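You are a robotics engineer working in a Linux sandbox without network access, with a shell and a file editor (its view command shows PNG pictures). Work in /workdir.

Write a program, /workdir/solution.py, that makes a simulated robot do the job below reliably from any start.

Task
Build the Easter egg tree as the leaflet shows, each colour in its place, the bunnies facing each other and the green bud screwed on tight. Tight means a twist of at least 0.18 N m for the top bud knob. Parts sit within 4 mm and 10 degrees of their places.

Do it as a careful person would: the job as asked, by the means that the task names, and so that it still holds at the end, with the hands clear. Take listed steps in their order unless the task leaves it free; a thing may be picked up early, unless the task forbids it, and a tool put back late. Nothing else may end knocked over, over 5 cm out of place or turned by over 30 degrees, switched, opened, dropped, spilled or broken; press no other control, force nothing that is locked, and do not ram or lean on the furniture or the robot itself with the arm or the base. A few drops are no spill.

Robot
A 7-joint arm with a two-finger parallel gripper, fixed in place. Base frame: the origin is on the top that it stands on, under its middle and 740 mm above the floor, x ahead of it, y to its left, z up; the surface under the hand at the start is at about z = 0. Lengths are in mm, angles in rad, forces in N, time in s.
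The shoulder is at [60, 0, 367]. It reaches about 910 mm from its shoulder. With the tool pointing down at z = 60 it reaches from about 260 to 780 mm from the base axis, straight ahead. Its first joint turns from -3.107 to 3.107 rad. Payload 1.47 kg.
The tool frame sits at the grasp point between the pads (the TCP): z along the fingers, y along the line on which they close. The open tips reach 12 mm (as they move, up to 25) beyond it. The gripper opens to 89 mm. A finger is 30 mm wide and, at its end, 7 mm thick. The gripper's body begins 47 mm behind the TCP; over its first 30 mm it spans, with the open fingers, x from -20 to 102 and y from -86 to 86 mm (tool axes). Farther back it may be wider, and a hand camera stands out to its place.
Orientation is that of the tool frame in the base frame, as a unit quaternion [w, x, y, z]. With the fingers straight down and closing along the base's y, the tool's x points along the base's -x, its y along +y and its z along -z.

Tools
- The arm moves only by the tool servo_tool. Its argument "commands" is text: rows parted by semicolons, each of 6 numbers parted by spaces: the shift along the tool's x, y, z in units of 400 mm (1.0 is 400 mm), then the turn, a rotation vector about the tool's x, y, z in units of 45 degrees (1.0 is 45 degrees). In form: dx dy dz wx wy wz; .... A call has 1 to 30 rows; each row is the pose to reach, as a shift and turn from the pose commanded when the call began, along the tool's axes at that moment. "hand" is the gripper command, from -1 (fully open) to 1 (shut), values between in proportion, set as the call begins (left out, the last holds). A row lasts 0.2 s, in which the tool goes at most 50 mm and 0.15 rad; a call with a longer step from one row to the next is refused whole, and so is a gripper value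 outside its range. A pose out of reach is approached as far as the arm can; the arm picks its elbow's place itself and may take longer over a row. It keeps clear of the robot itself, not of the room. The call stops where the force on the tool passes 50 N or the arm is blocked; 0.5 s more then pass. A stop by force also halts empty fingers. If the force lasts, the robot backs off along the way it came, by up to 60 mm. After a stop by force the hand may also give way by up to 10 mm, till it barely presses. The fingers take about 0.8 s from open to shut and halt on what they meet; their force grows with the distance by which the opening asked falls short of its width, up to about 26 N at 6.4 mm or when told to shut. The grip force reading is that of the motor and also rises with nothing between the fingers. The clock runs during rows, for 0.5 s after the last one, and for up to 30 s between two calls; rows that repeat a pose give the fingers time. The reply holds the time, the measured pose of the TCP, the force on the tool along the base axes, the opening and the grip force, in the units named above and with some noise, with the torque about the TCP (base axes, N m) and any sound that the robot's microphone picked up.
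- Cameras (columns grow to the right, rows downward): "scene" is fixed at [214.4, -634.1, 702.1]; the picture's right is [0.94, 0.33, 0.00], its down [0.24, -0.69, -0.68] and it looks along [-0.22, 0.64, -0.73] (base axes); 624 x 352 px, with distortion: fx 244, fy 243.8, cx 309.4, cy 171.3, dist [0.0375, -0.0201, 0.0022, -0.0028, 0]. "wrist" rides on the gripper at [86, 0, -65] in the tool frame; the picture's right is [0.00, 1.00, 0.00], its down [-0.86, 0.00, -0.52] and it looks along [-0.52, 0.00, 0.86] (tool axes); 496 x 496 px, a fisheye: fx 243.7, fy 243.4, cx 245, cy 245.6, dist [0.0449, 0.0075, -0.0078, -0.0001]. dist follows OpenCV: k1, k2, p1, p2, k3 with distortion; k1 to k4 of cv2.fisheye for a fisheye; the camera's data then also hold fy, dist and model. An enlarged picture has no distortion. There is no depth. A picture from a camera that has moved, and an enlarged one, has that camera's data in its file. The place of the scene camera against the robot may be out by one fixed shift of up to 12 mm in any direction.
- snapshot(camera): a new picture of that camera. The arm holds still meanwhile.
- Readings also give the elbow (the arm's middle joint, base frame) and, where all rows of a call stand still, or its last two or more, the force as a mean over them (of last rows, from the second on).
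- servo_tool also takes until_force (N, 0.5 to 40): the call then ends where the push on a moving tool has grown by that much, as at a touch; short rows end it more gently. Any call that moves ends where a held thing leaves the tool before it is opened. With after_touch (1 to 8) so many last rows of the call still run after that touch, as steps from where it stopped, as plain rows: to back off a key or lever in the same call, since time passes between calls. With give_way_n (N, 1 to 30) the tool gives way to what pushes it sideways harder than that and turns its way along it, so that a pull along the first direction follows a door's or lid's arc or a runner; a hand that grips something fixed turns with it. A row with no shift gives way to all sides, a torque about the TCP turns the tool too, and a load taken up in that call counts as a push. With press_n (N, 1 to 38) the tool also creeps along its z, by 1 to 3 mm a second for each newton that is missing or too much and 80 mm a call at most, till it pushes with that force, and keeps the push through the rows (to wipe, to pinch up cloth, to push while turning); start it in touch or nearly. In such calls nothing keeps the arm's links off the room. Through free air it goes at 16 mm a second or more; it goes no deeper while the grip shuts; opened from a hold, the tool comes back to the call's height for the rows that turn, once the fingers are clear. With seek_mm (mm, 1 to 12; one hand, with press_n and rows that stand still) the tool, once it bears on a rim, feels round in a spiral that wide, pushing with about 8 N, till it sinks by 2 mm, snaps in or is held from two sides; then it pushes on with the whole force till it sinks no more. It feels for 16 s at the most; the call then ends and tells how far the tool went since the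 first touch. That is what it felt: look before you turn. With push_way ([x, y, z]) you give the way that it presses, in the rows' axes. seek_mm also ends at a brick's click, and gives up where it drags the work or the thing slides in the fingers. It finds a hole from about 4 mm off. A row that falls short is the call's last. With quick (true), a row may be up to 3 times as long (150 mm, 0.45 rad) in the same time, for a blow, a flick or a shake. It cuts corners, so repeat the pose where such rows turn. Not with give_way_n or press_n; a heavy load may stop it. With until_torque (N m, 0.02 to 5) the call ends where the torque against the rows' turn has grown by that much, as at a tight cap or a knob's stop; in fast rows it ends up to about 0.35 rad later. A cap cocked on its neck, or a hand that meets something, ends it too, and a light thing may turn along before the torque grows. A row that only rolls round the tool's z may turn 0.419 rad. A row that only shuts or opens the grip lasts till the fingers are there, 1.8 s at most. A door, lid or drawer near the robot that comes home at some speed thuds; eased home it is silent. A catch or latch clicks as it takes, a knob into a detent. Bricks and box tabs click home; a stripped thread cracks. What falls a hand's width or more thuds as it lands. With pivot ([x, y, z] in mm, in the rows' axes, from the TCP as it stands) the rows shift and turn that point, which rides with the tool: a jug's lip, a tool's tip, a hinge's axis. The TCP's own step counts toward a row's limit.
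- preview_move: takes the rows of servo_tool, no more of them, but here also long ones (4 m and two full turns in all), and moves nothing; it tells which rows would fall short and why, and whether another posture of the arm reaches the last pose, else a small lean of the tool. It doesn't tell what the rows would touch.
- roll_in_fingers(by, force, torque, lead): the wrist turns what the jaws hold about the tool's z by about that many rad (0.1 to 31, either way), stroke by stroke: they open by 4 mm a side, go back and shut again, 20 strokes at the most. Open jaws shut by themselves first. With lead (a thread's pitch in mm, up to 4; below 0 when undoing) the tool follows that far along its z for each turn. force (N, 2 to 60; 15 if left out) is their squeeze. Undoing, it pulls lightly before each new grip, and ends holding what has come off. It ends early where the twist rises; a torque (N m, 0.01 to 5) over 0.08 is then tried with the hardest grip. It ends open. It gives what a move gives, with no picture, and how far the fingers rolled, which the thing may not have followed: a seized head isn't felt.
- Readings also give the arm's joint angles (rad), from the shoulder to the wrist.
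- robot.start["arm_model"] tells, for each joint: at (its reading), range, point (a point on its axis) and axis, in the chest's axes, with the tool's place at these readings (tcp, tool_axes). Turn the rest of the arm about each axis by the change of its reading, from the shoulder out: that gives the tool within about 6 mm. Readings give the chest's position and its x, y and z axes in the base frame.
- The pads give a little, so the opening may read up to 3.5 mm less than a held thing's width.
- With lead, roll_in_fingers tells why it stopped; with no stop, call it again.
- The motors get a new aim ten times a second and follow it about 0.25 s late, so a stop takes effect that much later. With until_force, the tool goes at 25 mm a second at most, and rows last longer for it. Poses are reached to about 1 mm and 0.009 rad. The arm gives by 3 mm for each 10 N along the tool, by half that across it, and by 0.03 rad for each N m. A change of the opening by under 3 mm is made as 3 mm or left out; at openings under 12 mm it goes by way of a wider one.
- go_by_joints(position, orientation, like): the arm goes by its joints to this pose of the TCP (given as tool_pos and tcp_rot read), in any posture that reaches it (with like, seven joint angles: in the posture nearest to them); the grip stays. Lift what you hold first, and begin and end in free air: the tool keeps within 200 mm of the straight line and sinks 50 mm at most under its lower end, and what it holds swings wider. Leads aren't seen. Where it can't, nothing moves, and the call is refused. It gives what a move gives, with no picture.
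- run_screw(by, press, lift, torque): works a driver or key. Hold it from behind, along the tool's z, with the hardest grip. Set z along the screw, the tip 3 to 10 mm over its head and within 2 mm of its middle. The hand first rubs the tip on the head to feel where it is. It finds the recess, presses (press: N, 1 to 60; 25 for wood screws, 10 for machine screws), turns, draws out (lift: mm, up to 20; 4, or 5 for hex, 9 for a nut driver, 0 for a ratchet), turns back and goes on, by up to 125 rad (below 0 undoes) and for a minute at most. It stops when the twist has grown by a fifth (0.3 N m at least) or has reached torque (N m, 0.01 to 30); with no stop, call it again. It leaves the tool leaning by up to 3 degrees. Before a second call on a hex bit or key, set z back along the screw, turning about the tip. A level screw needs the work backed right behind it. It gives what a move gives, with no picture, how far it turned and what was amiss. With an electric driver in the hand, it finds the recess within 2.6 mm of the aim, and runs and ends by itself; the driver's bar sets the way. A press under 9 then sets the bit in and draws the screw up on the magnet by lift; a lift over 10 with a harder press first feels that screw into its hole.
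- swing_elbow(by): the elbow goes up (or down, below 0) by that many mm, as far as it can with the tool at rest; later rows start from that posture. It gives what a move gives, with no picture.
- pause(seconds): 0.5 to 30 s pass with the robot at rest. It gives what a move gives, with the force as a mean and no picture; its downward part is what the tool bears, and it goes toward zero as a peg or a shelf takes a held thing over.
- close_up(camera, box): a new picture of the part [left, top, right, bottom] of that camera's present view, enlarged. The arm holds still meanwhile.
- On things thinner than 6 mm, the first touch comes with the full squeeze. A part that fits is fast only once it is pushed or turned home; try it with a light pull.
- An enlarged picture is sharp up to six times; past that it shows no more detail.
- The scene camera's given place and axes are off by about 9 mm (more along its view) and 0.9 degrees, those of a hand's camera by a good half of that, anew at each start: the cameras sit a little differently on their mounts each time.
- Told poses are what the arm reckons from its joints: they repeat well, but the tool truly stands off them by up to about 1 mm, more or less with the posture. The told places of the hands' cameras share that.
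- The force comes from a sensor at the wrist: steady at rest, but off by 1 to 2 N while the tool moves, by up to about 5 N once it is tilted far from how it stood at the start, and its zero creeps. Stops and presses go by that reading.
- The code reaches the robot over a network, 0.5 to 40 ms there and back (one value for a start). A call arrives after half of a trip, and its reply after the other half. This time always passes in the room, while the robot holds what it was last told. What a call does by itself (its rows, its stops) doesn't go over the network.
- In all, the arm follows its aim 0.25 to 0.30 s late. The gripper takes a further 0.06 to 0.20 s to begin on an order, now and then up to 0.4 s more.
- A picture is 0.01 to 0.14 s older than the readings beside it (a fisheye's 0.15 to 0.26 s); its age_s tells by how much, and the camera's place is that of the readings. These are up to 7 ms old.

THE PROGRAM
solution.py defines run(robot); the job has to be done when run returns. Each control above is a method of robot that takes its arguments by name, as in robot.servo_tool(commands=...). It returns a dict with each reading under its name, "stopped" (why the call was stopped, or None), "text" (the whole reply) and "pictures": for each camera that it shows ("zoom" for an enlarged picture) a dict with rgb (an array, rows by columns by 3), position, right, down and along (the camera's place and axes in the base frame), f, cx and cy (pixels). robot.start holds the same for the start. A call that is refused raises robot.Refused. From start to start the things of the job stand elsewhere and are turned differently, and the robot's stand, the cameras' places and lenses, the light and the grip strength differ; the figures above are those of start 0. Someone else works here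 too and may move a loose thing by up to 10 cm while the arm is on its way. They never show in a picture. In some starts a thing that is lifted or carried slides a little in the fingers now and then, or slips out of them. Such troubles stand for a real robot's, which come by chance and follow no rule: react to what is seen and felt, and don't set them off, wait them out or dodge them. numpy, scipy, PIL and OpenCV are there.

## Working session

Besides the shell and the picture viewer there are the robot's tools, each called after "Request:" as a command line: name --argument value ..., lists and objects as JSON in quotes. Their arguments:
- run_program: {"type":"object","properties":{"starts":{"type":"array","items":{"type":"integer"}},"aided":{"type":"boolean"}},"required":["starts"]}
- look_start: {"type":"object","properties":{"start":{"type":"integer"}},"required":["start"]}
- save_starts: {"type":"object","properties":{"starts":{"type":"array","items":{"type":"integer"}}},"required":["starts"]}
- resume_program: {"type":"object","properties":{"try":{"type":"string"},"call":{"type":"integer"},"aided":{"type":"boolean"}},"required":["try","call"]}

Start 0 reads:
clock: 0.0
tool_pos: [146.0, 329.7, 296.1]
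tcp_rot: [0.0, 0.001, 1.0, 0.0]
contact_force: [0.0, 0.0, 0.0]
ft_torque: [0.0, 0.0, 0.0]
finger_gap: 88.9
grip_force: 0.0
joint angles: [1.199, -0.408, 0.11, 2.529, 0.051, 1.019, -1.868]
elbow: [30.0, -62.0, 656.9]
chest position: [0.1, -0.0, 366.9]
chest axes: [[1.0, -0.0004, 0.0], [0.0004, 1.0, 0.0], [0.0, 0.0, 1.0]]
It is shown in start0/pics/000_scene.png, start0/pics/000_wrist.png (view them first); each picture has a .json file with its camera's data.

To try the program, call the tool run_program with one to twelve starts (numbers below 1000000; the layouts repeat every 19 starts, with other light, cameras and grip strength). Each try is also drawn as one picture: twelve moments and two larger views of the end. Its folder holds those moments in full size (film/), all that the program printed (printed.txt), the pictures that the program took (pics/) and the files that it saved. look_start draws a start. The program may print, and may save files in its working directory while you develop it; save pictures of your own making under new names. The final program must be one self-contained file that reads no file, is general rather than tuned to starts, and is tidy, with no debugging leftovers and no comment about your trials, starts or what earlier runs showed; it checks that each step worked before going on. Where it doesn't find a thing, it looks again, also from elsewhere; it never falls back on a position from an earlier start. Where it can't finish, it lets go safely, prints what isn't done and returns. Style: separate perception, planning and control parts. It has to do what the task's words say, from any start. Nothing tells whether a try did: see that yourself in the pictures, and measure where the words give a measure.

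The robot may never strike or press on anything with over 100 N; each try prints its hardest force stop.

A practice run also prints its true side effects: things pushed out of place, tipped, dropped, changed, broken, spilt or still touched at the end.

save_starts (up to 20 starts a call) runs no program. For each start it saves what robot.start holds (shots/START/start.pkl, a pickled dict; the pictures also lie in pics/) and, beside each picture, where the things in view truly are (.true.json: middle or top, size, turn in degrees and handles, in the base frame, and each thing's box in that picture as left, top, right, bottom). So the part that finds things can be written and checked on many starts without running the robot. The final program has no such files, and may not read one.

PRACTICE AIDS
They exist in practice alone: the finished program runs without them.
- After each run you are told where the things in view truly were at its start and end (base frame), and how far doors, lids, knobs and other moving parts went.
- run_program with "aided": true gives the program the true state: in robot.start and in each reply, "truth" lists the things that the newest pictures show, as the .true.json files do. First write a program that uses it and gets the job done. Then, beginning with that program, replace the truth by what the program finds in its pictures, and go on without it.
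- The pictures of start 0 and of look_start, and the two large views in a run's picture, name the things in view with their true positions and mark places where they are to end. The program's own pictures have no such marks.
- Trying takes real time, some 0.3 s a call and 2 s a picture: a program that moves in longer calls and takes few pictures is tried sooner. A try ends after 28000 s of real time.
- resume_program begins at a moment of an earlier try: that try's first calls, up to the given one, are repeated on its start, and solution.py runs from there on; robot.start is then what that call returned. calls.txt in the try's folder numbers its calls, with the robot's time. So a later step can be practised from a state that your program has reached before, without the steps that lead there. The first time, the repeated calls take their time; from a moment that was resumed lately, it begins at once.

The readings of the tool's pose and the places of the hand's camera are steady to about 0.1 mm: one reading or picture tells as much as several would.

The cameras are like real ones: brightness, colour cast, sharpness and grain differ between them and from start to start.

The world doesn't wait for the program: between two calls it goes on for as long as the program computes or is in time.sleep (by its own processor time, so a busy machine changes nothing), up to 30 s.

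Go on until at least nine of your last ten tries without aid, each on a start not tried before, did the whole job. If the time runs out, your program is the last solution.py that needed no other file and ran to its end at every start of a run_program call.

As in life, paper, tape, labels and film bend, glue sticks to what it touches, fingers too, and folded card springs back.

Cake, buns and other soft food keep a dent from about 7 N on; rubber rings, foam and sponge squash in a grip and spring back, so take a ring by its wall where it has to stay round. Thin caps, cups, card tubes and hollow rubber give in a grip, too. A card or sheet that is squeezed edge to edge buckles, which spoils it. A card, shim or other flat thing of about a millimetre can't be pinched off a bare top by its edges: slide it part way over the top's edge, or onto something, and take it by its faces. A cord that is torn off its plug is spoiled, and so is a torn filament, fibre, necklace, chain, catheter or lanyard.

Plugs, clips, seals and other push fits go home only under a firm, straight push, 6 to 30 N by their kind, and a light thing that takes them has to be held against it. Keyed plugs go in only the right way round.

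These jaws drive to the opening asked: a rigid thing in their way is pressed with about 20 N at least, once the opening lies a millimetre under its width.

```bash
cd /workdir; ls -laR . | head -50; cat start0/pics/*.json; nproc; free -g; python3 -c "import cv2, scipy, numpy; print(cv2.__version__, scipy.__version__, numpy.__version__)"; python3 --version
```

```text
.:
total 16
drwxr-xr-x  4 agent agent 4096 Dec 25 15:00 .
drwxr-xr-x 22 root  root  4096 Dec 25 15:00 ..
drwxr-xr-x  2 agent agent 4096 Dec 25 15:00 pics
drwxr-xr-x  3 agent agent 4096 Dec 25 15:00 start0

./pics:
total 8
drwxr-xr-x 2 agent agent 4096 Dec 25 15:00 .
drwxr-xr-x 4 agent agent 4096 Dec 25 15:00 ..

./start0:
total 12
drwxr-xr-x 3 agent agent 4096 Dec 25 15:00 .
drwxr-xr-x 4 agent agent 4096 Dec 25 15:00 ..
drwxr-xr-x 2 agent agent 4096 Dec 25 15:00 pics

./start0/pics:
total 640
drwxr-xr-x 2 agent agent   4096 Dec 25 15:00 .
drwxr-xr-x 3 agent agent   4096 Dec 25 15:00 ..
-rw-r--r-- 1 agent agent    274 Jan  1  1970 000_scene.json
-rw-r--r-- 1 agent agent 304940 Jan  1  1970 000_scene.png
-rw-r--r-- 1 agent agent    269 Jan  1  1970 000_wrist.json
-rw-r--r-- 1 agent agent 327716 Jan  1  1970 000_wrist.png
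{"position": [214.4, -634.1, 702.1], "right": [0.9438, 0.3306, 0.0], "down": [0.2424, -0.6922, -0.6797], "along": [-0.2247, 0.6415, -0.7335], "f": 244.0, "cx": 309.4, "cy": 171.3, "fy": 243.8, "dist": [0.0375, -0.0201, 0.0022, -0.0028, 0], "model": "radial", "age_s": 0.051}{"position": [59.5, 330.5, 360.5], "right": [0.0012, 1.0, -0.0005], "down": [0.8563, -0.0008, 0.5165], "along": [0.5165, -0.001, -0.8563], "f": 243.7, "cx": 245.0, "cy": 245.6, "fy": 243.4, "dist": [0.0449, 0.0075, -0.0078, -0.0001], "model": "fisheye", "age_s": 0.245}2
               total        used        free      shared  buff/cache   available
Mem:               3           0           3           0           0           3
Swap:              0           0           0
4.12.0 1.16.1 2.3.5
Python 3.13.15
```

View /workdir/start0/pics/000_scene.png

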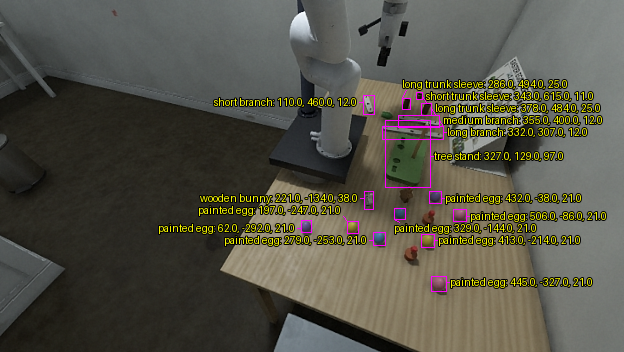

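View /workdir/start0/pics/000_wrist.png

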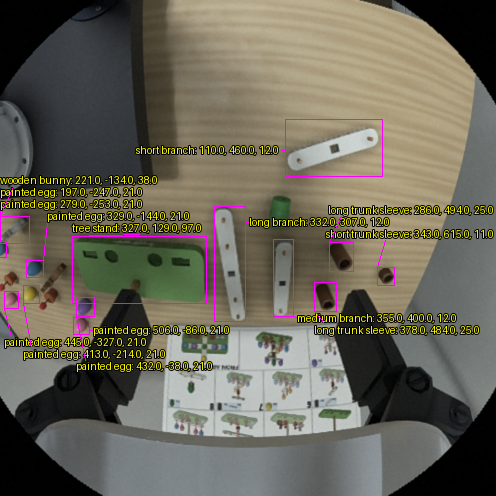

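Request:
save_starts --starts '[0,1,2,3,4,5,6,7,8,9,10,11,12,13,14,15,16,17,18]'

```text
shots/0: start.pkl, pics/000_scene.true.json, pics/000_wrist.true.json
shots/1: start.pkl, pics/000_scene.true.json, pics/000_wrist.true.json
shots/2: start.pkl, pics/000_scene.true.json, pics/000_wrist.true.json
shots/3: start.pkl, pics/000_scene.true.json, pics/000_wrist.true.json
shots/4: start.pkl, pics/000_scene.true.json, pics/000_wrist.true.json
shots/5: start.pkl, pics/000_scene.true.json, pics/000_wrist.true.json
shots/6: start.pkl, pics/000_scene.true.json, pics/000_wrist.true.json
shots/7: start.pkl, pics/000_scene.true.json, pics/000_wrist.true.json
shots/8: start.pkl, pics/000_scene.true.json, pics/000_wrist.true.json
shots/9: start.pkl, pics/000_scene.true.json, pics/000_wrist.true.json
shots/10: start.pkl, pics/000_scene.true.json, pics/000_wrist.true.json
shots/11: start.pkl, pics/000_scene.true.json, pics/000_wrist.true.json
shots/12: start.pkl, pics/000_scene.true.json, pics/000_wrist.true.json
shots/13: start.pkl, pics/000_scene.true.json, pics/000_wrist.true.json
shots/14: start.pkl, pics/000_scene.true.json, pics/000_wrist.true.json
shots/15: start.pkl, pics/000_scene.true.json, pics/000_wrist.true.json
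shots/16: start.pkl, pics/000_scene.true.json, pics/000_wrist.true.json
shots/17: start.pkl, pics/000_scene.true.json, pics/000_wrist.true.json
shots/18: start.pkl, pics/000_scene.true.json, pics/000_wrist.true.json
```

Request:
look_start --start 1

```text
clock: 0.0
tool_pos: [285.8, -304.8, 300.5]
tcp_rot: [0.001, 0.001, 1.0, 0.0]
contact_force: [0.0, 0.0, 0.0]
ft_torque: [0.0, 0.0, 0.0]
finger_gap: 88.7
grip_force: 0.1
joint angles: [-1.037, -0.274, 0.096, 2.403, 0.031, 1.011, 2.183]
elbow: [50.1, 28.0, 663.1]
chest position: [0.1, 0.1, 366.9]
chest axes: [[1.0, 0.0, 0.0], [0.0, 1.0, 0.0], [0.0, 0.0, 1.0]]
pictures: runs/002_start1/pics/000_scene.png, runs/002_start1/pics/000_wrist.png
```

```bash
cd /workdir; ls -R shots/0 runs; cat shots/0/pics/000_scene.true.json; echo; cat shots/0/pics/000_wrist.true.json; python3 -c "
import pickle
s=pickle.load(open('shots/0/start.pkl','rb'))
for k,v in s.items():
    if k=='pictures':
        for c,p in v.items(): print(c,{a:(b.shape if a=='rgb' else b) for a,b in p.items()})
    else: print(k,':',v)
"
```

```text
runs:
002_start1

runs/002_start1:
pics

runs/002_start1/pics:
000_scene.json
000_scene.png
000_wrist.json
000_wrist.png

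shots/0:
pics
start.pkl

shots/0/pics:
000_scene.json
000_scene.png
000_scene.true.json
000_wrist.json
000_wrist.png
000_wrist.true.json
{"time_s": 0.0, "things": [{"name": "tree stand", "centre": [327.0, 129.0, 97.0], "size": [260.0, 120.0, 194.0], "yaw": -94.0, "tilt": 0, "foot_top_z": [0.0, 194.0], "box": [385, 120, 430, 187]}, {"name": "short trunk sleeve", "centre": [343.0, 615.0, 11.0], "size": [28.0, 27.0, 22.0], "yaw": 166.0, "tilt": 0, "foot_top_z": [0.0, 22.0], "box": [416, 92, 422, 99]}, {"name": "long branch", "centre": [332.0, 307.0, 12.0], "size": [250.0, 28.0, 23.0], "yaw": 5.0, "tilt": 0, "foot_top_z": [0.0, 23.0], "box": [382, 126, 443, 139]}, {"name": "painted egg", "centre": [445.0, -327.0, 21.0], "size": [32.0, 32.0, 41.0], "yaw": 27.0, "tilt": 0, "foot_top_z": [0.0, 41.0], "box": [431, 276, 446, 291]}, {"name": "painted egg", "centre": [506.0, -86.0, 21.0], "size": [32.0, 32.0, 41.0], "yaw": -3.0, "tilt": 0, "foot_top_z": [0.0, 41.0], "box": [453, 209, 466, 221]}, {"name": "painted egg", "centre": [329.0, -144.0, 21.0], "size": [32.0, 32.0, 41.0], "yaw": -179.0, "tilt": 0, "foot_top_z": [0.0, 41.0], "box": [394, 208, 405, 219]}, {"name": "painted egg", "centre": [279.0, -253.0, 21.0], "size": [32.0, 32.0, 41.0], "yaw": 52.0, "tilt": 0, "foot_top_z": [0.0, 41.0], "box": [373, 232, 385, 245]}, {"name": "long trunk sleeve", "centre": [286.0, 494.0, 25.0], "size": [28.0, 27.0, 50.0], "yaw": -123.0, "tilt": 0, "foot_top_z": [0.0, 50.0], "box": [402, 98, 410, 109]}, {"name": "medium branch", "centre": [355.0, 400.0, 12.0], "size": [176.0, 28.0, 23.0], "yaw": -178.0, "tilt": 0, "foot_top_z": [0.0, 23.0], "box": [398, 115, 439, 127]}, {"name": "painted egg", "centre": [197.0, -247.0, 21.0], "size": [32.0, 32.0, 41.0], "yaw": -25.0, "tilt": 0, "foot_top_z": [0.0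, 41.0], "box": [347, 221, 358, 233]}, {"name": "painted egg", "centre": [413.0, -214.0, 21.0], "size": [32.0, 32.0, 41.0], "yaw": 49.0, "tilt": 0, "foot_top_z": [0.0, 41.0], "box": [421, 234, 434, 247]}, {"name": "long trunk sleeve", "centre": [378.0, 484.0, 25.0], "size": [28.0, 27.0, 50.0], "yaw": 126.0, "tilt": 0, "foot_top_z": [0.0, 50.0], "box": [421, 103, 431, 115]}, {"name": "short branch", "centre": [110.0, 460.0, 12.0], "size": [144.0, 28.0, 23.0], "yaw": 112.0, "tilt": 0, "foot_top_z": [0.0, 23.0], "box": [363, 95, 374, 114]}, {"name": "painted egg", "centre": [432.0, -38.0, 21.0], "size": [32.0, 32.0, 41.0], "yaw": 165.0, "tilt": 0, "foot_top_z": [0.0, 41.0], "box": [429, 191, 441, 203]}, {"name": "painted egg", "centre": [62.0, -292.0, 21.0], "size": [32.0, 32.0, 41.0], "yaw": 115.0, "tilt": 0, "foot_top_z": [0.0, 41.0], "box": [301, 220, 311, 232]}, {"name": "wooden bunny", "centre": [221.0, -134.0, 38.0], "size": [51.0, 14.0, 76.0], "yaw": -65.0, "tilt": 0, "foot_top_z": [0.0, 76.0], "box": [364, 191, 373, 209]}]}
{"time_s": 0.0, "things": [{"name": "tree stand", "centre": [327.0, 129.0, 97.0], "size": [260.0, 120.0, 194.0], "yaw": -94.0, "tilt": 0, "foot_top_z": [0.0, 194.0], "box": [72, 236, 206, 303]}, {"name": "short trunk sleeve", "centre": [343.0, 615.0, 11.0], "size": [28.0, 27.0, 22.0], "yaw": 166.0, "tilt": 0, "foot_top_z": [0.0, 22.0], "box": [377, 267, 394, 285]}, {"name": "long branch", "centre": [332.0, 307.0, 12.0], "size": [250.0, 28.0, 23.0], "yaw": 5.0, "tilt": 0, "foot_top_z": [0.0, 23.0], "box": [214, 206, 245, 321]}, {"name": "painted egg", "centre": [445.0, -327.0, 21.0], "size": [32.0, 32.0, 41.0], "yaw": 27.0, "tilt": 0, "foot_top_z": [0.0, 41.0], "box": [4, 291, 18, 308]}, {"name": "painted egg", "centre": [506.0, -86.0, 21.0], "size":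 [32.0, 32.0, 41.0], "yaw": -3.0, "tilt": 0, "foot_top_z": [0.0, 41.0], "box": [73, 317, 89, 334]}, {"name": "painted egg", "centre": [329.0, -144.0, 21.0], "size": [32.0, 32.0, 41.0], "yaw": -179.0, "tilt": 0, "foot_top_z": [0.0, 41.0], "box": [26, 260, 43, 277]}, {"name": "painted egg", "centre": [279.0, -253.0, 21.0], "size": [32.0, 32.0, 41.0], "yaw": 52.0, "tilt": 0, "foot_top_z": [0.0, 41.0], "box": [-9, 241, 6, 257]}, {"name": "long trunk sleeve", "centre": [286.0, 494.0, 25.0], "size": [28.0, 27.0, 50.0], "yaw": -123.0, "tilt": 0, "foot_top_z": [0.0, 50.0], "box": [329, 242, 353, 271]}, {"name": "medium branch", "centre": [355.0, 400.0, 12.0], "size": [176.0, 28.0, 23.0], "yaw": -178.0, "tilt": 0, "foot_top_z": [0.0, 23.0], "box": [273, 239, 293, 316]}, {"name": "painted egg", "centre": [197.0, -247.0, 21.0], "size": [32.0, 32.0, 41.0], "yaw": -25.0, "tilt": 0, "foot_top_z": [0.0, 41.0], "box": [-21, 209, -4, 226]}, {"name": "painted egg", "centre": [413.0, -214.0, 21.0], "size": [32.0, 32.0, 41.0], "yaw": 49.0, "tilt": 0, "foot_top_z": [0.0, 41.0], "box": [23, 285, 39, 303]}, {"name": "long trunk sleeve", "centre": [378.0, 484.0, 25.0], "size": [28.0, 27.0, 50.0], "yaw": 126.0, "tilt": 0, "foot_top_z": [0.0, 50.0], "box": [314, 282, 336, 311]}, {"name": "short branch", "centre": [110.0, 460.0, 12.0], "size": [144.0, 28.0, 23.0], "yaw": 112.0, "tilt": 0, "foot_top_z": [0.0, 23.0], "box": [285, 119, 382, 176]}, {"name": "painted egg", "centre": [432.0, -38.0, 21.0], "size": [32.0, 32.0, 41.0], "yaw": 165.0, "tilt": 0, "foot_top_z": [0.0, 41.0], "box": [76, 297, 94, 316]}, {"name": "painted egg", "centre": [62.0, -292.0, 21.0], "size": [32.0, 32.0, 41.0], "yaw": 115.0, "tilt": 0, "foot_top_z": [0.0, 41.0]}, {"name": "wooden bunny", "centre": [221.0, -134.0, 38.0],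 "size": [51.0, 14.0, 76.0], "yaw": -65.0, "tilt": 0, "foot_top_z": [0.0, 76.0], "box": [-3, 216, 29, 243]}]}stopped : None
text : clock: 0.0
tool_pos: [146.0, 329.7, 296.1]
tcp_rot: [0.0, 0.001, 1.0, 0.0]
contact_force: [0.0, 0.0, 0.0]
ft_torque: [0.0, 0.0, 0.0]
finger_gap: 88.9
grip_force: 0.0
joint angles: [1.199, -0.408, 0.11, 2.529, 0.051, 1.019, -1.868]
elbow: [30.0, -62.0, 656.9]
chest position: [0.1, -0.0, 366.9]
chest axes: [[1.0, -0.0004, 0.0], [0.0004, 1.0, 0.0], [0.0, 0.0, 1.0]]
clock : 0.0
tool_pos : [146.0, 329.7, 296.1]
tcp_rot : [0.0, 0.001, 1.0, 0.0]
contact_force : [0.0, 0.0, 0.0]
ft_torque : [0.0, 0.0, 0.0]
finger_gap : 88.9
grip_force : 0.0
joint angles : [1.199, -0.408, 0.11, 2.529, 0.051, 1.019, -1.868]
elbow : [30.0, -62.0, 656.9]
chest position : [0.1, -0.0, 366.9]
chest axes : [[1.0, -0.0004, 0.0], [0.0004, 1.0, 0.0], [0.0, 0.0, 1.0]]
scene {'position': array([ 214.4, -634.1,  702.1]), 'right': array([0.9438, 0.3306, 0.    ]), 'down': array([ 0.2424, -0.6922, -0.6797]), 'along': array([-0.2247,  0.6415, -0.7335]), 'f': 244.0, 'cx': 309.4, 'cy': 171.3, 'fy': 243.8, 'dist': array([ 0.0375, -0.0201,  0.0022, -0.0028,  0.    ]), 'model': 'radial', 'age_s': 0.051, 'rgb': (352, 624, 3)}
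wrist {'position': array([ 59.5, 330.5, 360.5]), 'right': array([ 1.2e-03,  1.0e+00, -5.0e-04]), 'down': array([ 8.563e-01, -8.000e-04,  5.165e-01]), 'along': array([ 0.5165, -0.001 , -0.8563]), 'f': 243.7, 'cx': 245.0, 'cy': 245.6, 'fy': 243.4, 'dist': array([ 0.0449,  0.0075, -0.0078, -0.0001]), 'model': 'fisheye', 'age_s': 0.245, 'rgb': (496, 496, 3)}
arm_model : {'at': [1.19956, -0.40788, 0.10943, 2.52916, 0.05079, 1.0191, -1.86698], 'range': [[-3.05433, 3.05433], [-2.02458, 2.05949], [-3.05433, 3.05433], [-0.05236, 3.15905], [-3.05433, 3.05433], [-1.65806, 3.10669], [-3.05433, 3.05433]], 'point': [[60.0, 0.0, 0.0], [60.0, 0.0, 0.0], [17.8, -108.3, 269.0], [29.9, -61.6, 289.7], [123.5, 257.2, 176.0], [123.5, 257.2, 176.0], [145.7, 329.8, 79.0]], 'axis': [[0.0, 0.0, 1.0], [-0.9319, 0.3627, 0.0], [-0.1439, -0.3697, 0.9179], [-0.9627, 0.2672, -0.0433], [0.2495, 0.8141, -0.5244], [-0.9561, 0.2929, -0.0002], [0.0, -0.0004, -1.0]], 'slides': [False, False, False, False, False, False, False], 'tcp': [145.7, 329.8, -70.8], 'tool_axes': [[-1.0, 0.0011, 0.0], [0.0011, 1.0, -0.0004], [0.0, -0.0004, -1.0]]}
```

View /workdir/runs/002_start1/pics/000_scene.png

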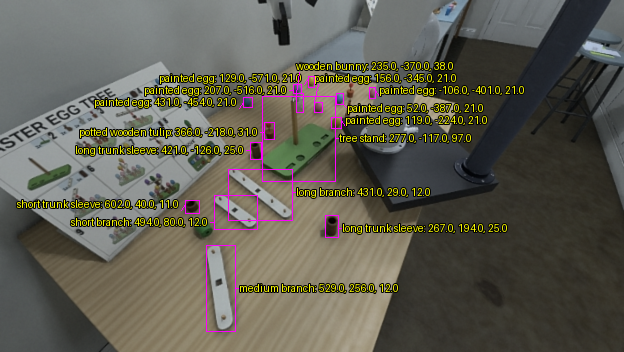

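View /workdir/runs/002_start1/pics/000_wrist.png

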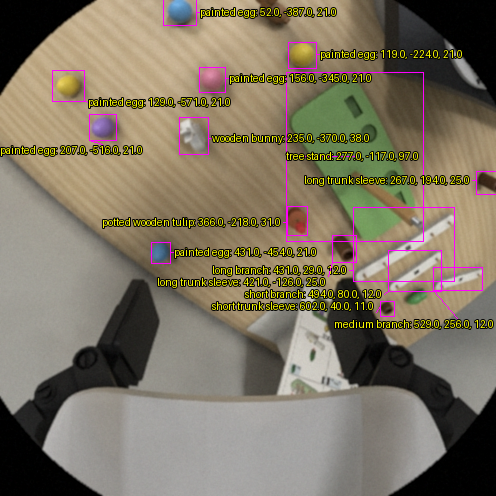

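```bash
cd /workdir; mkdir -p dev tmp; cat > dev/truth.py <<'E'
import json,pickle,numpy as np
def things(s):
    out=[]
    for c in ('scene','wrist'):
        for t in json.load(open(f'/workdir/shots/{s}/pics/000_{c}.true.json'))['things']:
            if not any(t['name']==o['name'] and t['centre']==o['centre'] for o in out): out.append(t)
    return sorted(out,key=lambda t:t['name'])
if __name__=='__main__':
    for s in range(19):
        st=pickle.load(open(f'/workdir/shots/{s}/start.pkl','rb'))
        print('==',s,st['tool_pos'],st['tcp_rot'],st['chest position'],st['pictures']['scene']['position'],st['pictures']['scene']['f'],st['pictures']['wrist']['f'],st['pictures']['wrist']['rgb'].shape)
        d={}
        for t in things(s): d.setdefault(t['name'],[]).append((int(t['centre'][0]),int(t['centre'][1]),int(t['yaw'])))
        print('   ',d)
    sz={}
    for s in range(19):
        for t in things(s): sz.setdefault(t['name'],set()).add(tuple(t['size']+t['foot_top_z']))
    print(sz)
E
python3 dev/truth.py
python3 - <<'E'
import pickle,numpy as np,cv2
ims=[pickle.load(open(f'/workdir/shots/{s}/start.pkl','rb'))['pictures'] for s in range(19)]
def mont(L,c):
    L=L+[np.zeros_like(L[0])]*((-len(L))%c)
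    return np.vstack([np.hstack(L[i:i+c]) for i in range(0,len(L),c)])
print([p['scene']['rgb'].shape for p in ims])
cv2.imwrite('/workdir/tmp/sc0.png',mont([p['scene']['rgb'] for p in ims[:9]],3)[...,::-1])
cv2.imwrite('/workdir/tmp/sc1.png',mont([p['scene']['rgb'] for p in ims[9:]],3)[...,::-1])
cv2.imwrite('/workdir/tmp/wr0.png',mont([p['wrist']['rgb'] for p in ims[:12]],4)[...,::-1])
E
```

```text
== 0 [146.0, 329.7, 296.1] [0.0, 0.001, 1.0, 0.0] [0.1, -0.0, 366.9] [ 214.4 -634.1  702.1] 244.0 243.7 (496, 496, 3)
    {'long branch': [(332, 307, 5)], 'long trunk sleeve': [(286, 494, -123), (378, 484, 126)], 'medium branch': [(355, 400, -178)], 'painted egg': [(445, -327, 27), (506, -86, -3), (329, -144, -179), (279, -253, 52), (197, -247, -25), (413, -214, 49), (432, -38, 165), (62, -292, 115)], 'short branch': [(110, 460, 112)], 'short trunk sleeve': [(343, 615, 166)], 'tree stand': [(327, 129, -94)], 'wooden bunny': [(221, -134, -65)]}
== 1 [285.8, -304.8, 300.5] [0.001, 0.001, 1.0, 0.0] [0.1, 0.1, 366.9] [395.9 483.1 542.2] 240.3 243.7 (496, 496, 3)
    {'long branch': [(431, 29, -55)], 'long trunk sleeve': [(267, 194, -43), (421, -126, 14)], 'medium branch': [(529, 256, -80)], 'painted egg': [(-106, -401, -71), (156, -345, 44), (52, -387, 47), (431, -454, 109), (129, -571, 62), (119, -224, 82), (207, -516, 30)], 'potted wooden tulip': [(366, -218, -151)], 'short branch': [(494, 80, -51)], 'short trunk sleeve': [(602, 40, -49)], 'tree stand': [(277, -117, -141)], 'wooden bunny': [(235, -370, -158)]}
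== 2 [413.6, -189.4, 301.9] [0.0, 0.0, 1.0, 0.0] [-0.1, 0.0, 367.0] [  57.8 -485.3  541.8] 273.5 243.7 (496, 496, 3)
    {'long branch': [(537, 170, -53)], 'long trunk sleeve': [(726, 170, 8), (357, 268, 6)], 'medium branch': [(494, 474, -145)], 'painted egg': [(143, -193, -3), (202, -436, -21), (380, -291, -135), (68, -327, -80), (72, -159, -158), (183, -152, 140), (177, -366, 111), (537, -204, -96)], 'short branch': [(545, 315, -57)], 'short trunk sleeve': [(784, 246, 110)], 'tree stand': [(295, 84, -6)], 'wooden bunny': [(336, -141, -121)]}
== 3 [448.2, 255.6, 289.2] [0.0, 0.0, 1.0, 0.0] [-0.2, 0.0, 367.0] [220.4 488.5 698.3] 280.4 243.7 (496, 496, 3)
    {'long branch': [(432, 109, 83)], 'long trunk sleeve': [(289, 353, -103), (121, 290, -20)], 'medium branch': [(110, 385, -17)], 'painted egg': [(401, -152, -104), (332, -451, 93), (299, -166, 178), (288, -376, -58), (221, -376, -24), (156, -260, -32), (239, -465, 150), (457, -140, -77)], 'short branch': [(291, 291, 3)], 'short trunk sleeve': [(321, 229, 100)], 'tree stand': [(249, 32, -78)], 'wooden bunny': [(399, -79, -107)]}
== 4 [295.6, -233.6, 352.4] [0.0, 0.001, 1.0, 0.0] [-0.1, -0.3, 367.0] [  50.5 -632.5  542.2] 247.7 243.7 (496, 496, 3)
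    {'long branch': [(390, -33, 125)], 'long trunk sleeve': [(554, -63, 156), (428, -193, -56)], 'medium branch': [(446, 47, -42)], 'painted egg': [(11, -438, 70), (332, -464, -55), (358, -222, 33), (207, -408, -72), (-116, -329, 11), (60, -151, -13), (262, -362, 129), (145, -523, 0)], 'short branch': [(497, 156, 19)], 'short trunk sleeve': [(601, 132, -36)], 'tree stand': [(214, -162, -135)], 'wooden bunny': [(122, -323, -151)]}
== 5 [294.5, 307.7, 292.2] [0.0, 0.0, 1.0, -0.001] [-0.2, -0.0, 367.1] [ 393.8 -484.3  701.7] 292.6 243.7 (496, 496, 3)
    {'long branch': [(429, 286, 93)], 'long trunk sleeve': [(37, 232, -177), (417, 480, -29)], 'medium branch': [(299, 400, -4)], 'painted egg': [(446, -30, 77), (379, -213, -159), (181, -208, -162), (571, -14, -22), (354, -296, -69), (336, -131, 88), (227, -76, 129), (514, -216, -19)], 'short branch': [(258, 329, -13)], 'short trunk sleeve': [(45, 449, -121)], 'tree stand': [(281, 113, -96)], 'wooden bunny': [(383, -4, -102)]}
== 6 [369.9, -257.4, 282.7] [0.0, 0.0, 1.0, -0.001] [0.1, 0.1, 366.9] [230.5 635.5 543.2] 233.6 243.7 (496, 496, 3)
    {'long branch': [(280, 218, -2)], 'long trunk sleeve': [(397, 308, -28), (338, 369, -81)], 'medium branch': [(216, 286, -175)], 'painted egg': [(347, -218, -162), (507, -322, -30), (162, -117, -98), (543, -12, -115), (280, -376, 92), (200, -384, 68), (67, -177, -68), (196, -526, 34)], 'short branch': [(199, 400, 12)], 'short trunk sleeve': [(384, 519, 168)], 'tree stand': [(288, 30, -102)], 'wooden bunny': [(407, -203, -109)]}
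== 7 [462.4, 17.6, 278.2] [0.0, 0.0, 1.0, 0.0] [-0.1, 0.0, 367.0] [403.  641.3 697.2] 222.7 243.7 (496, 496, 3)
    {'long branch': [(310, 338, 175)], 'long trunk sleeve': [(52, 421, -140), (440, 454, -153)], 'medium branch': [(217, 424, -161)], 'painted egg': [(316, -268, 131), (323, -83, 64), (375, -349, -152), (392, -281, -148), (487, -55, 149), (153, 52, 74), (201, -185, -22)], 'potted wooden tulip': [(473, -154, -68)], 'short branch': [(173, 593, 2)], 'short trunk sleeve': [(288, 563, -84)], 'tree stand': [(343, 124, -87)], 'wooden bunny': [(382, -54, -101)]}
== 8 [410.3, -5.4, 353.6] [-0.001, 0.0, 1.0, 0.0] [0.0, 0.1, 367.1] [231.8 500.6 698.4] 222.7 243.7 (496, 496, 3)
    {'long branch': [(247, 549, -2)], 'long trunk sleeve': [(352, 628, -77), (448, 584, -17)], 'medium branch': [(142, 767, -89)], 'painted egg': [(338, -39, -2), (349, -181, 81), (283, -31, 151), (299, 48, 27), (191, 126, -137), (399, 256, -59), (457, 44, -152), (222, -70, 38)], 'short branch': [(380, 377, -90)], 'short trunk sleeve': [(131, 621, 82)], 'tree stand': [(257, 323, -90)], 'wooden bunny': [(405, 82, -86)]}
== 9 [81.7, 486.3, 327.2] [0.0, 0.001, 1.0, 0.0] [-0.1, -0.0, 366.9] [227.4 643.8 696.9] 248.2 243.7 (496, 496, 3)
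    {'long branch': [(408, 503, 91)], 'long trunk sleeve': [(81, 499, 128), (160, 391, -84)], 'medium branch': [(265, 525, 6)], 'painted egg': [(361, -100, 77), (140, -261, 96), (424, -118, 109), (176, -170, 64), (201, -17, -26), (419, -220, -99), (252, -143, 66), (416, -24, -94)], 'short branch': [(221, 653, 112)], 'short trunk sleeve': [(41, 406, -108)], 'tree stand': [(278, 195, -123)], 'wooden bunny': [(294, -45, -108)]}
== 10 [444.8, 246.1, 282.0] [0.001, 0.0, 1.0, 0.001] [0.1, -0.0, 367.0] [229.4 490.3 698.9] 235.9 243.7 (496, 496, 3)
    {'long branch': [(314, 80, 171)], 'long trunk sleeve': [(81, 393, 131), (385, 398, 162)], 'medium branch': [(347, 203, 35)], 'painted egg': [(561, -301, -107), (602, -204, -43), (420, -527, 59), (191, -575, 17), (192, -491, -93), (383, -113, 148), (326, -355, -156), (82, -373, 140)], 'short branch': [(258, 335, -13)], 'short trunk sleeve': [(126, 325, -20)], 'tree stand': [(241, -106, -89)], 'wooden bunny': [(368, -279, -72)]}
== 11 [255.3, 464.1, 281.4] [0.0, 0.0, 1.0, 0.001] [0.1, -0.1, 367.2] [ 396.2 -484.2  701.6] 255.2 243.7 (496, 496, 3)
    {'long branch': [(216, 293, -6)], 'long trunk sleeve': [(421, 345, 148), (73, 512, -15)], 'medium branch': [(266, 643, 179)], 'painted egg': [(334, -211, -9), (595, 21, 67), (402, 115, -42), (405, -334, 105), (221, -228, -119), (105, -274, 11), (136, -379, -164), (460, -232, -103)], 'short branch': [(239, 439, 110)], 'short trunk sleeve': [(438, 482, -40)], 'tree stand': [(292, 107, -89)], 'wooden bunny': [(415, -108, -69)]}
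== 12 [355.7, 131.8, 326.8] [0.0, 0.0, 1.0, 0.0] [-0.2, 0.2, 367.1] [ 393.8 -486.8  700.2] 233.4 243.7 (496, 496, 3)
    {'long branch': [(79, 302, -54)], 'long trunk sleeve': [(409, 179, -39), (304, 374, -85)], 'medium branch': [(198, 486, -88)], 'painted egg': [(392, 67, 47), (125, -263, -115), (353, -201, 123), (65, -374, 129), (274, -397, -32), (186, -351, 25), (387, -444, 68), (382, -379, 156)], 'short branch': [(291, 300, 19)], 'short trunk sleeve': [(397, 385, -147)], 'tree stand': [(249, 41, 87)], 'wooden bunny': [(275, -175, -110)]}
== 13 [492.5, 206.8, 272.2] [0.0, 0.001, 1.0, 0.0] [0.1, 0.1, 367.0] [219.3 486.2 699.6] 288.4 243.7 (496, 496, 3)
    {'long branch': [(281, 128, 2)], 'long trunk sleeve': [(402, 298, 42), (74, 238, -154)], 'medium branch': [(320, 312, -81)], 'painted egg': [(121, -239, 156), (490, -181, 69), (228, -495, 89), (382, -552, -41), (222, -438, 66), (600, -267, -23), (399, -229, -160), (130, -446, -64)], 'short branch': [(175, 337, -163)], 'short trunk sleeve': [(444, 157, 78)], 'tree stand': [(264, -55, -95)], 'wooden bunny': [(341, -274, -116)]}
== 14 [238.1, 468.3, 281.1] [0.0, 0.0, 1.0, 0.0] [-0.0, -0.1, 367.0] [ 221.3 -480.7  544.8] 254.1 243.7 (496, 496, 3)
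    {'long branch': [(320, 412, -2)], 'long trunk sleeve': [(363, 662, 177), (421, 588, 117)], 'medium branch': [(19, 400, -64)], 'painted egg': [(362, 271, -167), (237, -72, 141), (118, -192, 81), (389, -145, 92), (240, -134, 102), (549, 201, 152), (190, 0, 10), (531, 92, -163)], 'short branch': [(251, 651, 52)], 'short trunk sleeve': [(359, 507, 64)], 'tree stand': [(222, 204, -112)], 'wooden bunny': [(349, 13, -89)]}
== 15 [451.9, 100.2, 340.7] [0.0, 0.001, 1.0, 0.0] [0.2, 0.1, 367.0] [ 403.  -485.1  540.6] 222.7 243.7 (496, 496, 3)
    {'long branch': [(220, 207, 113)], 'long trunk sleeve': [(269, 607, -6), (356, 390, 1)], 'medium branch': [(162, 421, 21)], 'painted egg': [(484, -215, -49), (250, -133, 10), (267, 23, 161), (115, -261, -12), (224, -433, 1), (429, -354, -101), (173, -155, 49), (168, -236, 6)], 'short branch': [(390, 520, 165)], 'short trunk sleeve': [(306, 432, -5)], 'tree stand': [(468, 38, 12)], 'wooden bunny': [(388, -103, -75)]}
== 16 [268.8, -442.9, 315.3] [0.0, 0.001, 1.0, -0.001] [-0.0, -0.1, 367.0] [228.3 633.  544.2] 259.2 243.7 (496, 496, 3)
    {'long branch': [(406, -62, 77)], 'long trunk sleeve': [(401, 144, 173), (156, 182, 107)], 'medium branch': [(68, 279, -89)], 'painted egg': [(621, -260, 63), (167, -412, 80), (116, -150, -82), (99, -492, 8), (297, -570, -113), (471, -228, 172), (355, -414, 165), (174, -307, 65)], 'short branch': [(238, 110, -165)], 'short trunk sleeve': [(207, 408, 122)], 'tree stand': [(250, -102, -108)], 'wooden bunny': [(309, -348, -106)]}
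== 17 [462.8, -2.1, 266.4] [0.0, 0.001, 1.0, 0.0] [0.1, -0.2, 367.0] [388.7 496.5 538.5] 222.7 243.7 (496, 496, 3)
    {'long branch': [(319, 331, 4)], 'long trunk sleeve': [(326, 507, 30), (427, 412, -24)], 'medium branch': [(227, 602, -163)], 'painted egg': [(444, -176, 103), (503, -15, 87), (223, -94, -104), (338, -231, 50), (447, -15, 170), (306, -161, 12), (416, -297, -140), (157, -374, 25)], 'short branch': [(300, 413, -13)], 'short trunk sleeve': [(270, 530, 71)], 'tree stand': [(229, 123, -90)], 'wooden bunny': [(352, -1, -65)]}
== 18 [453.4, 94.7, 332.0] [0.0, 0.001, 1.0, -0.001] [0.0, -0.1, 367.2] [219.2 487.5 698.3] 239.1 243.7 (496, 496, 3)
    {'long branch': [(273, 196, -8)], 'long trunk sleeve': [(376, 455, -60), (417, 259, 20)], 'medium branch': [(280, 290, 3)], 'painted egg': [(269, -313, 142), (563, -226, 97), (203, -276, -170), (185, -439, -29), (404, -272, -113), (472, -116, 118), (140, -274, -165), (401, -92, 151)], 'short branch': [(303, 465, -87)], 'short trunk sleeve': [(20, 286, 64)], 'tree stand': [(258, 5, -79)], 'wooden bunny': [(277, -227, -108)]}
{'long branch': {(250.0, 28.0, 23.0, 0.0, 23.0)}, 'long trunk sleeve': {(28.0, 27.0, 50.0, 0.0, 50.0)}, 'medium branch': {(176.0, 28.0, 23.0, 0.0, 23.0)}, 'painted egg': {(32.0, 32.0, 41.0, 0.0, 41.0)}, 'short branch': {(144.0, 28.0, 23.0, 0.0, 23.0)}, 'short trunk sleeve': {(28.0, 27.0, 22.0, 0.0, 22.0)}, 'tree stand': {(260.0, 120.0, 194.0, 0.0, 194.0)}, 'wooden bunny': {(51.0, 14.0, 76.0, 0.0, 76.0)}, 'potted wooden tulip': {(32.0, 32.0, 61.0, 0.0, 61.0)}}
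[(352, 624, 3), (352, 624, 3), (352, 624, 3), (352, 624, 3), (352, 624, 3), (352, 624, 3), (352, 624, 3), (352, 624, 3), (352, 624, 3), (352, 624, 3), (352, 624, 3), (352, 624, 3), (352, 624, 3), (352, 624, 3), (352, 624, 3), (352, 624, 3), (352, 624, 3), (352, 624, 3), (352, 624, 3)]
```

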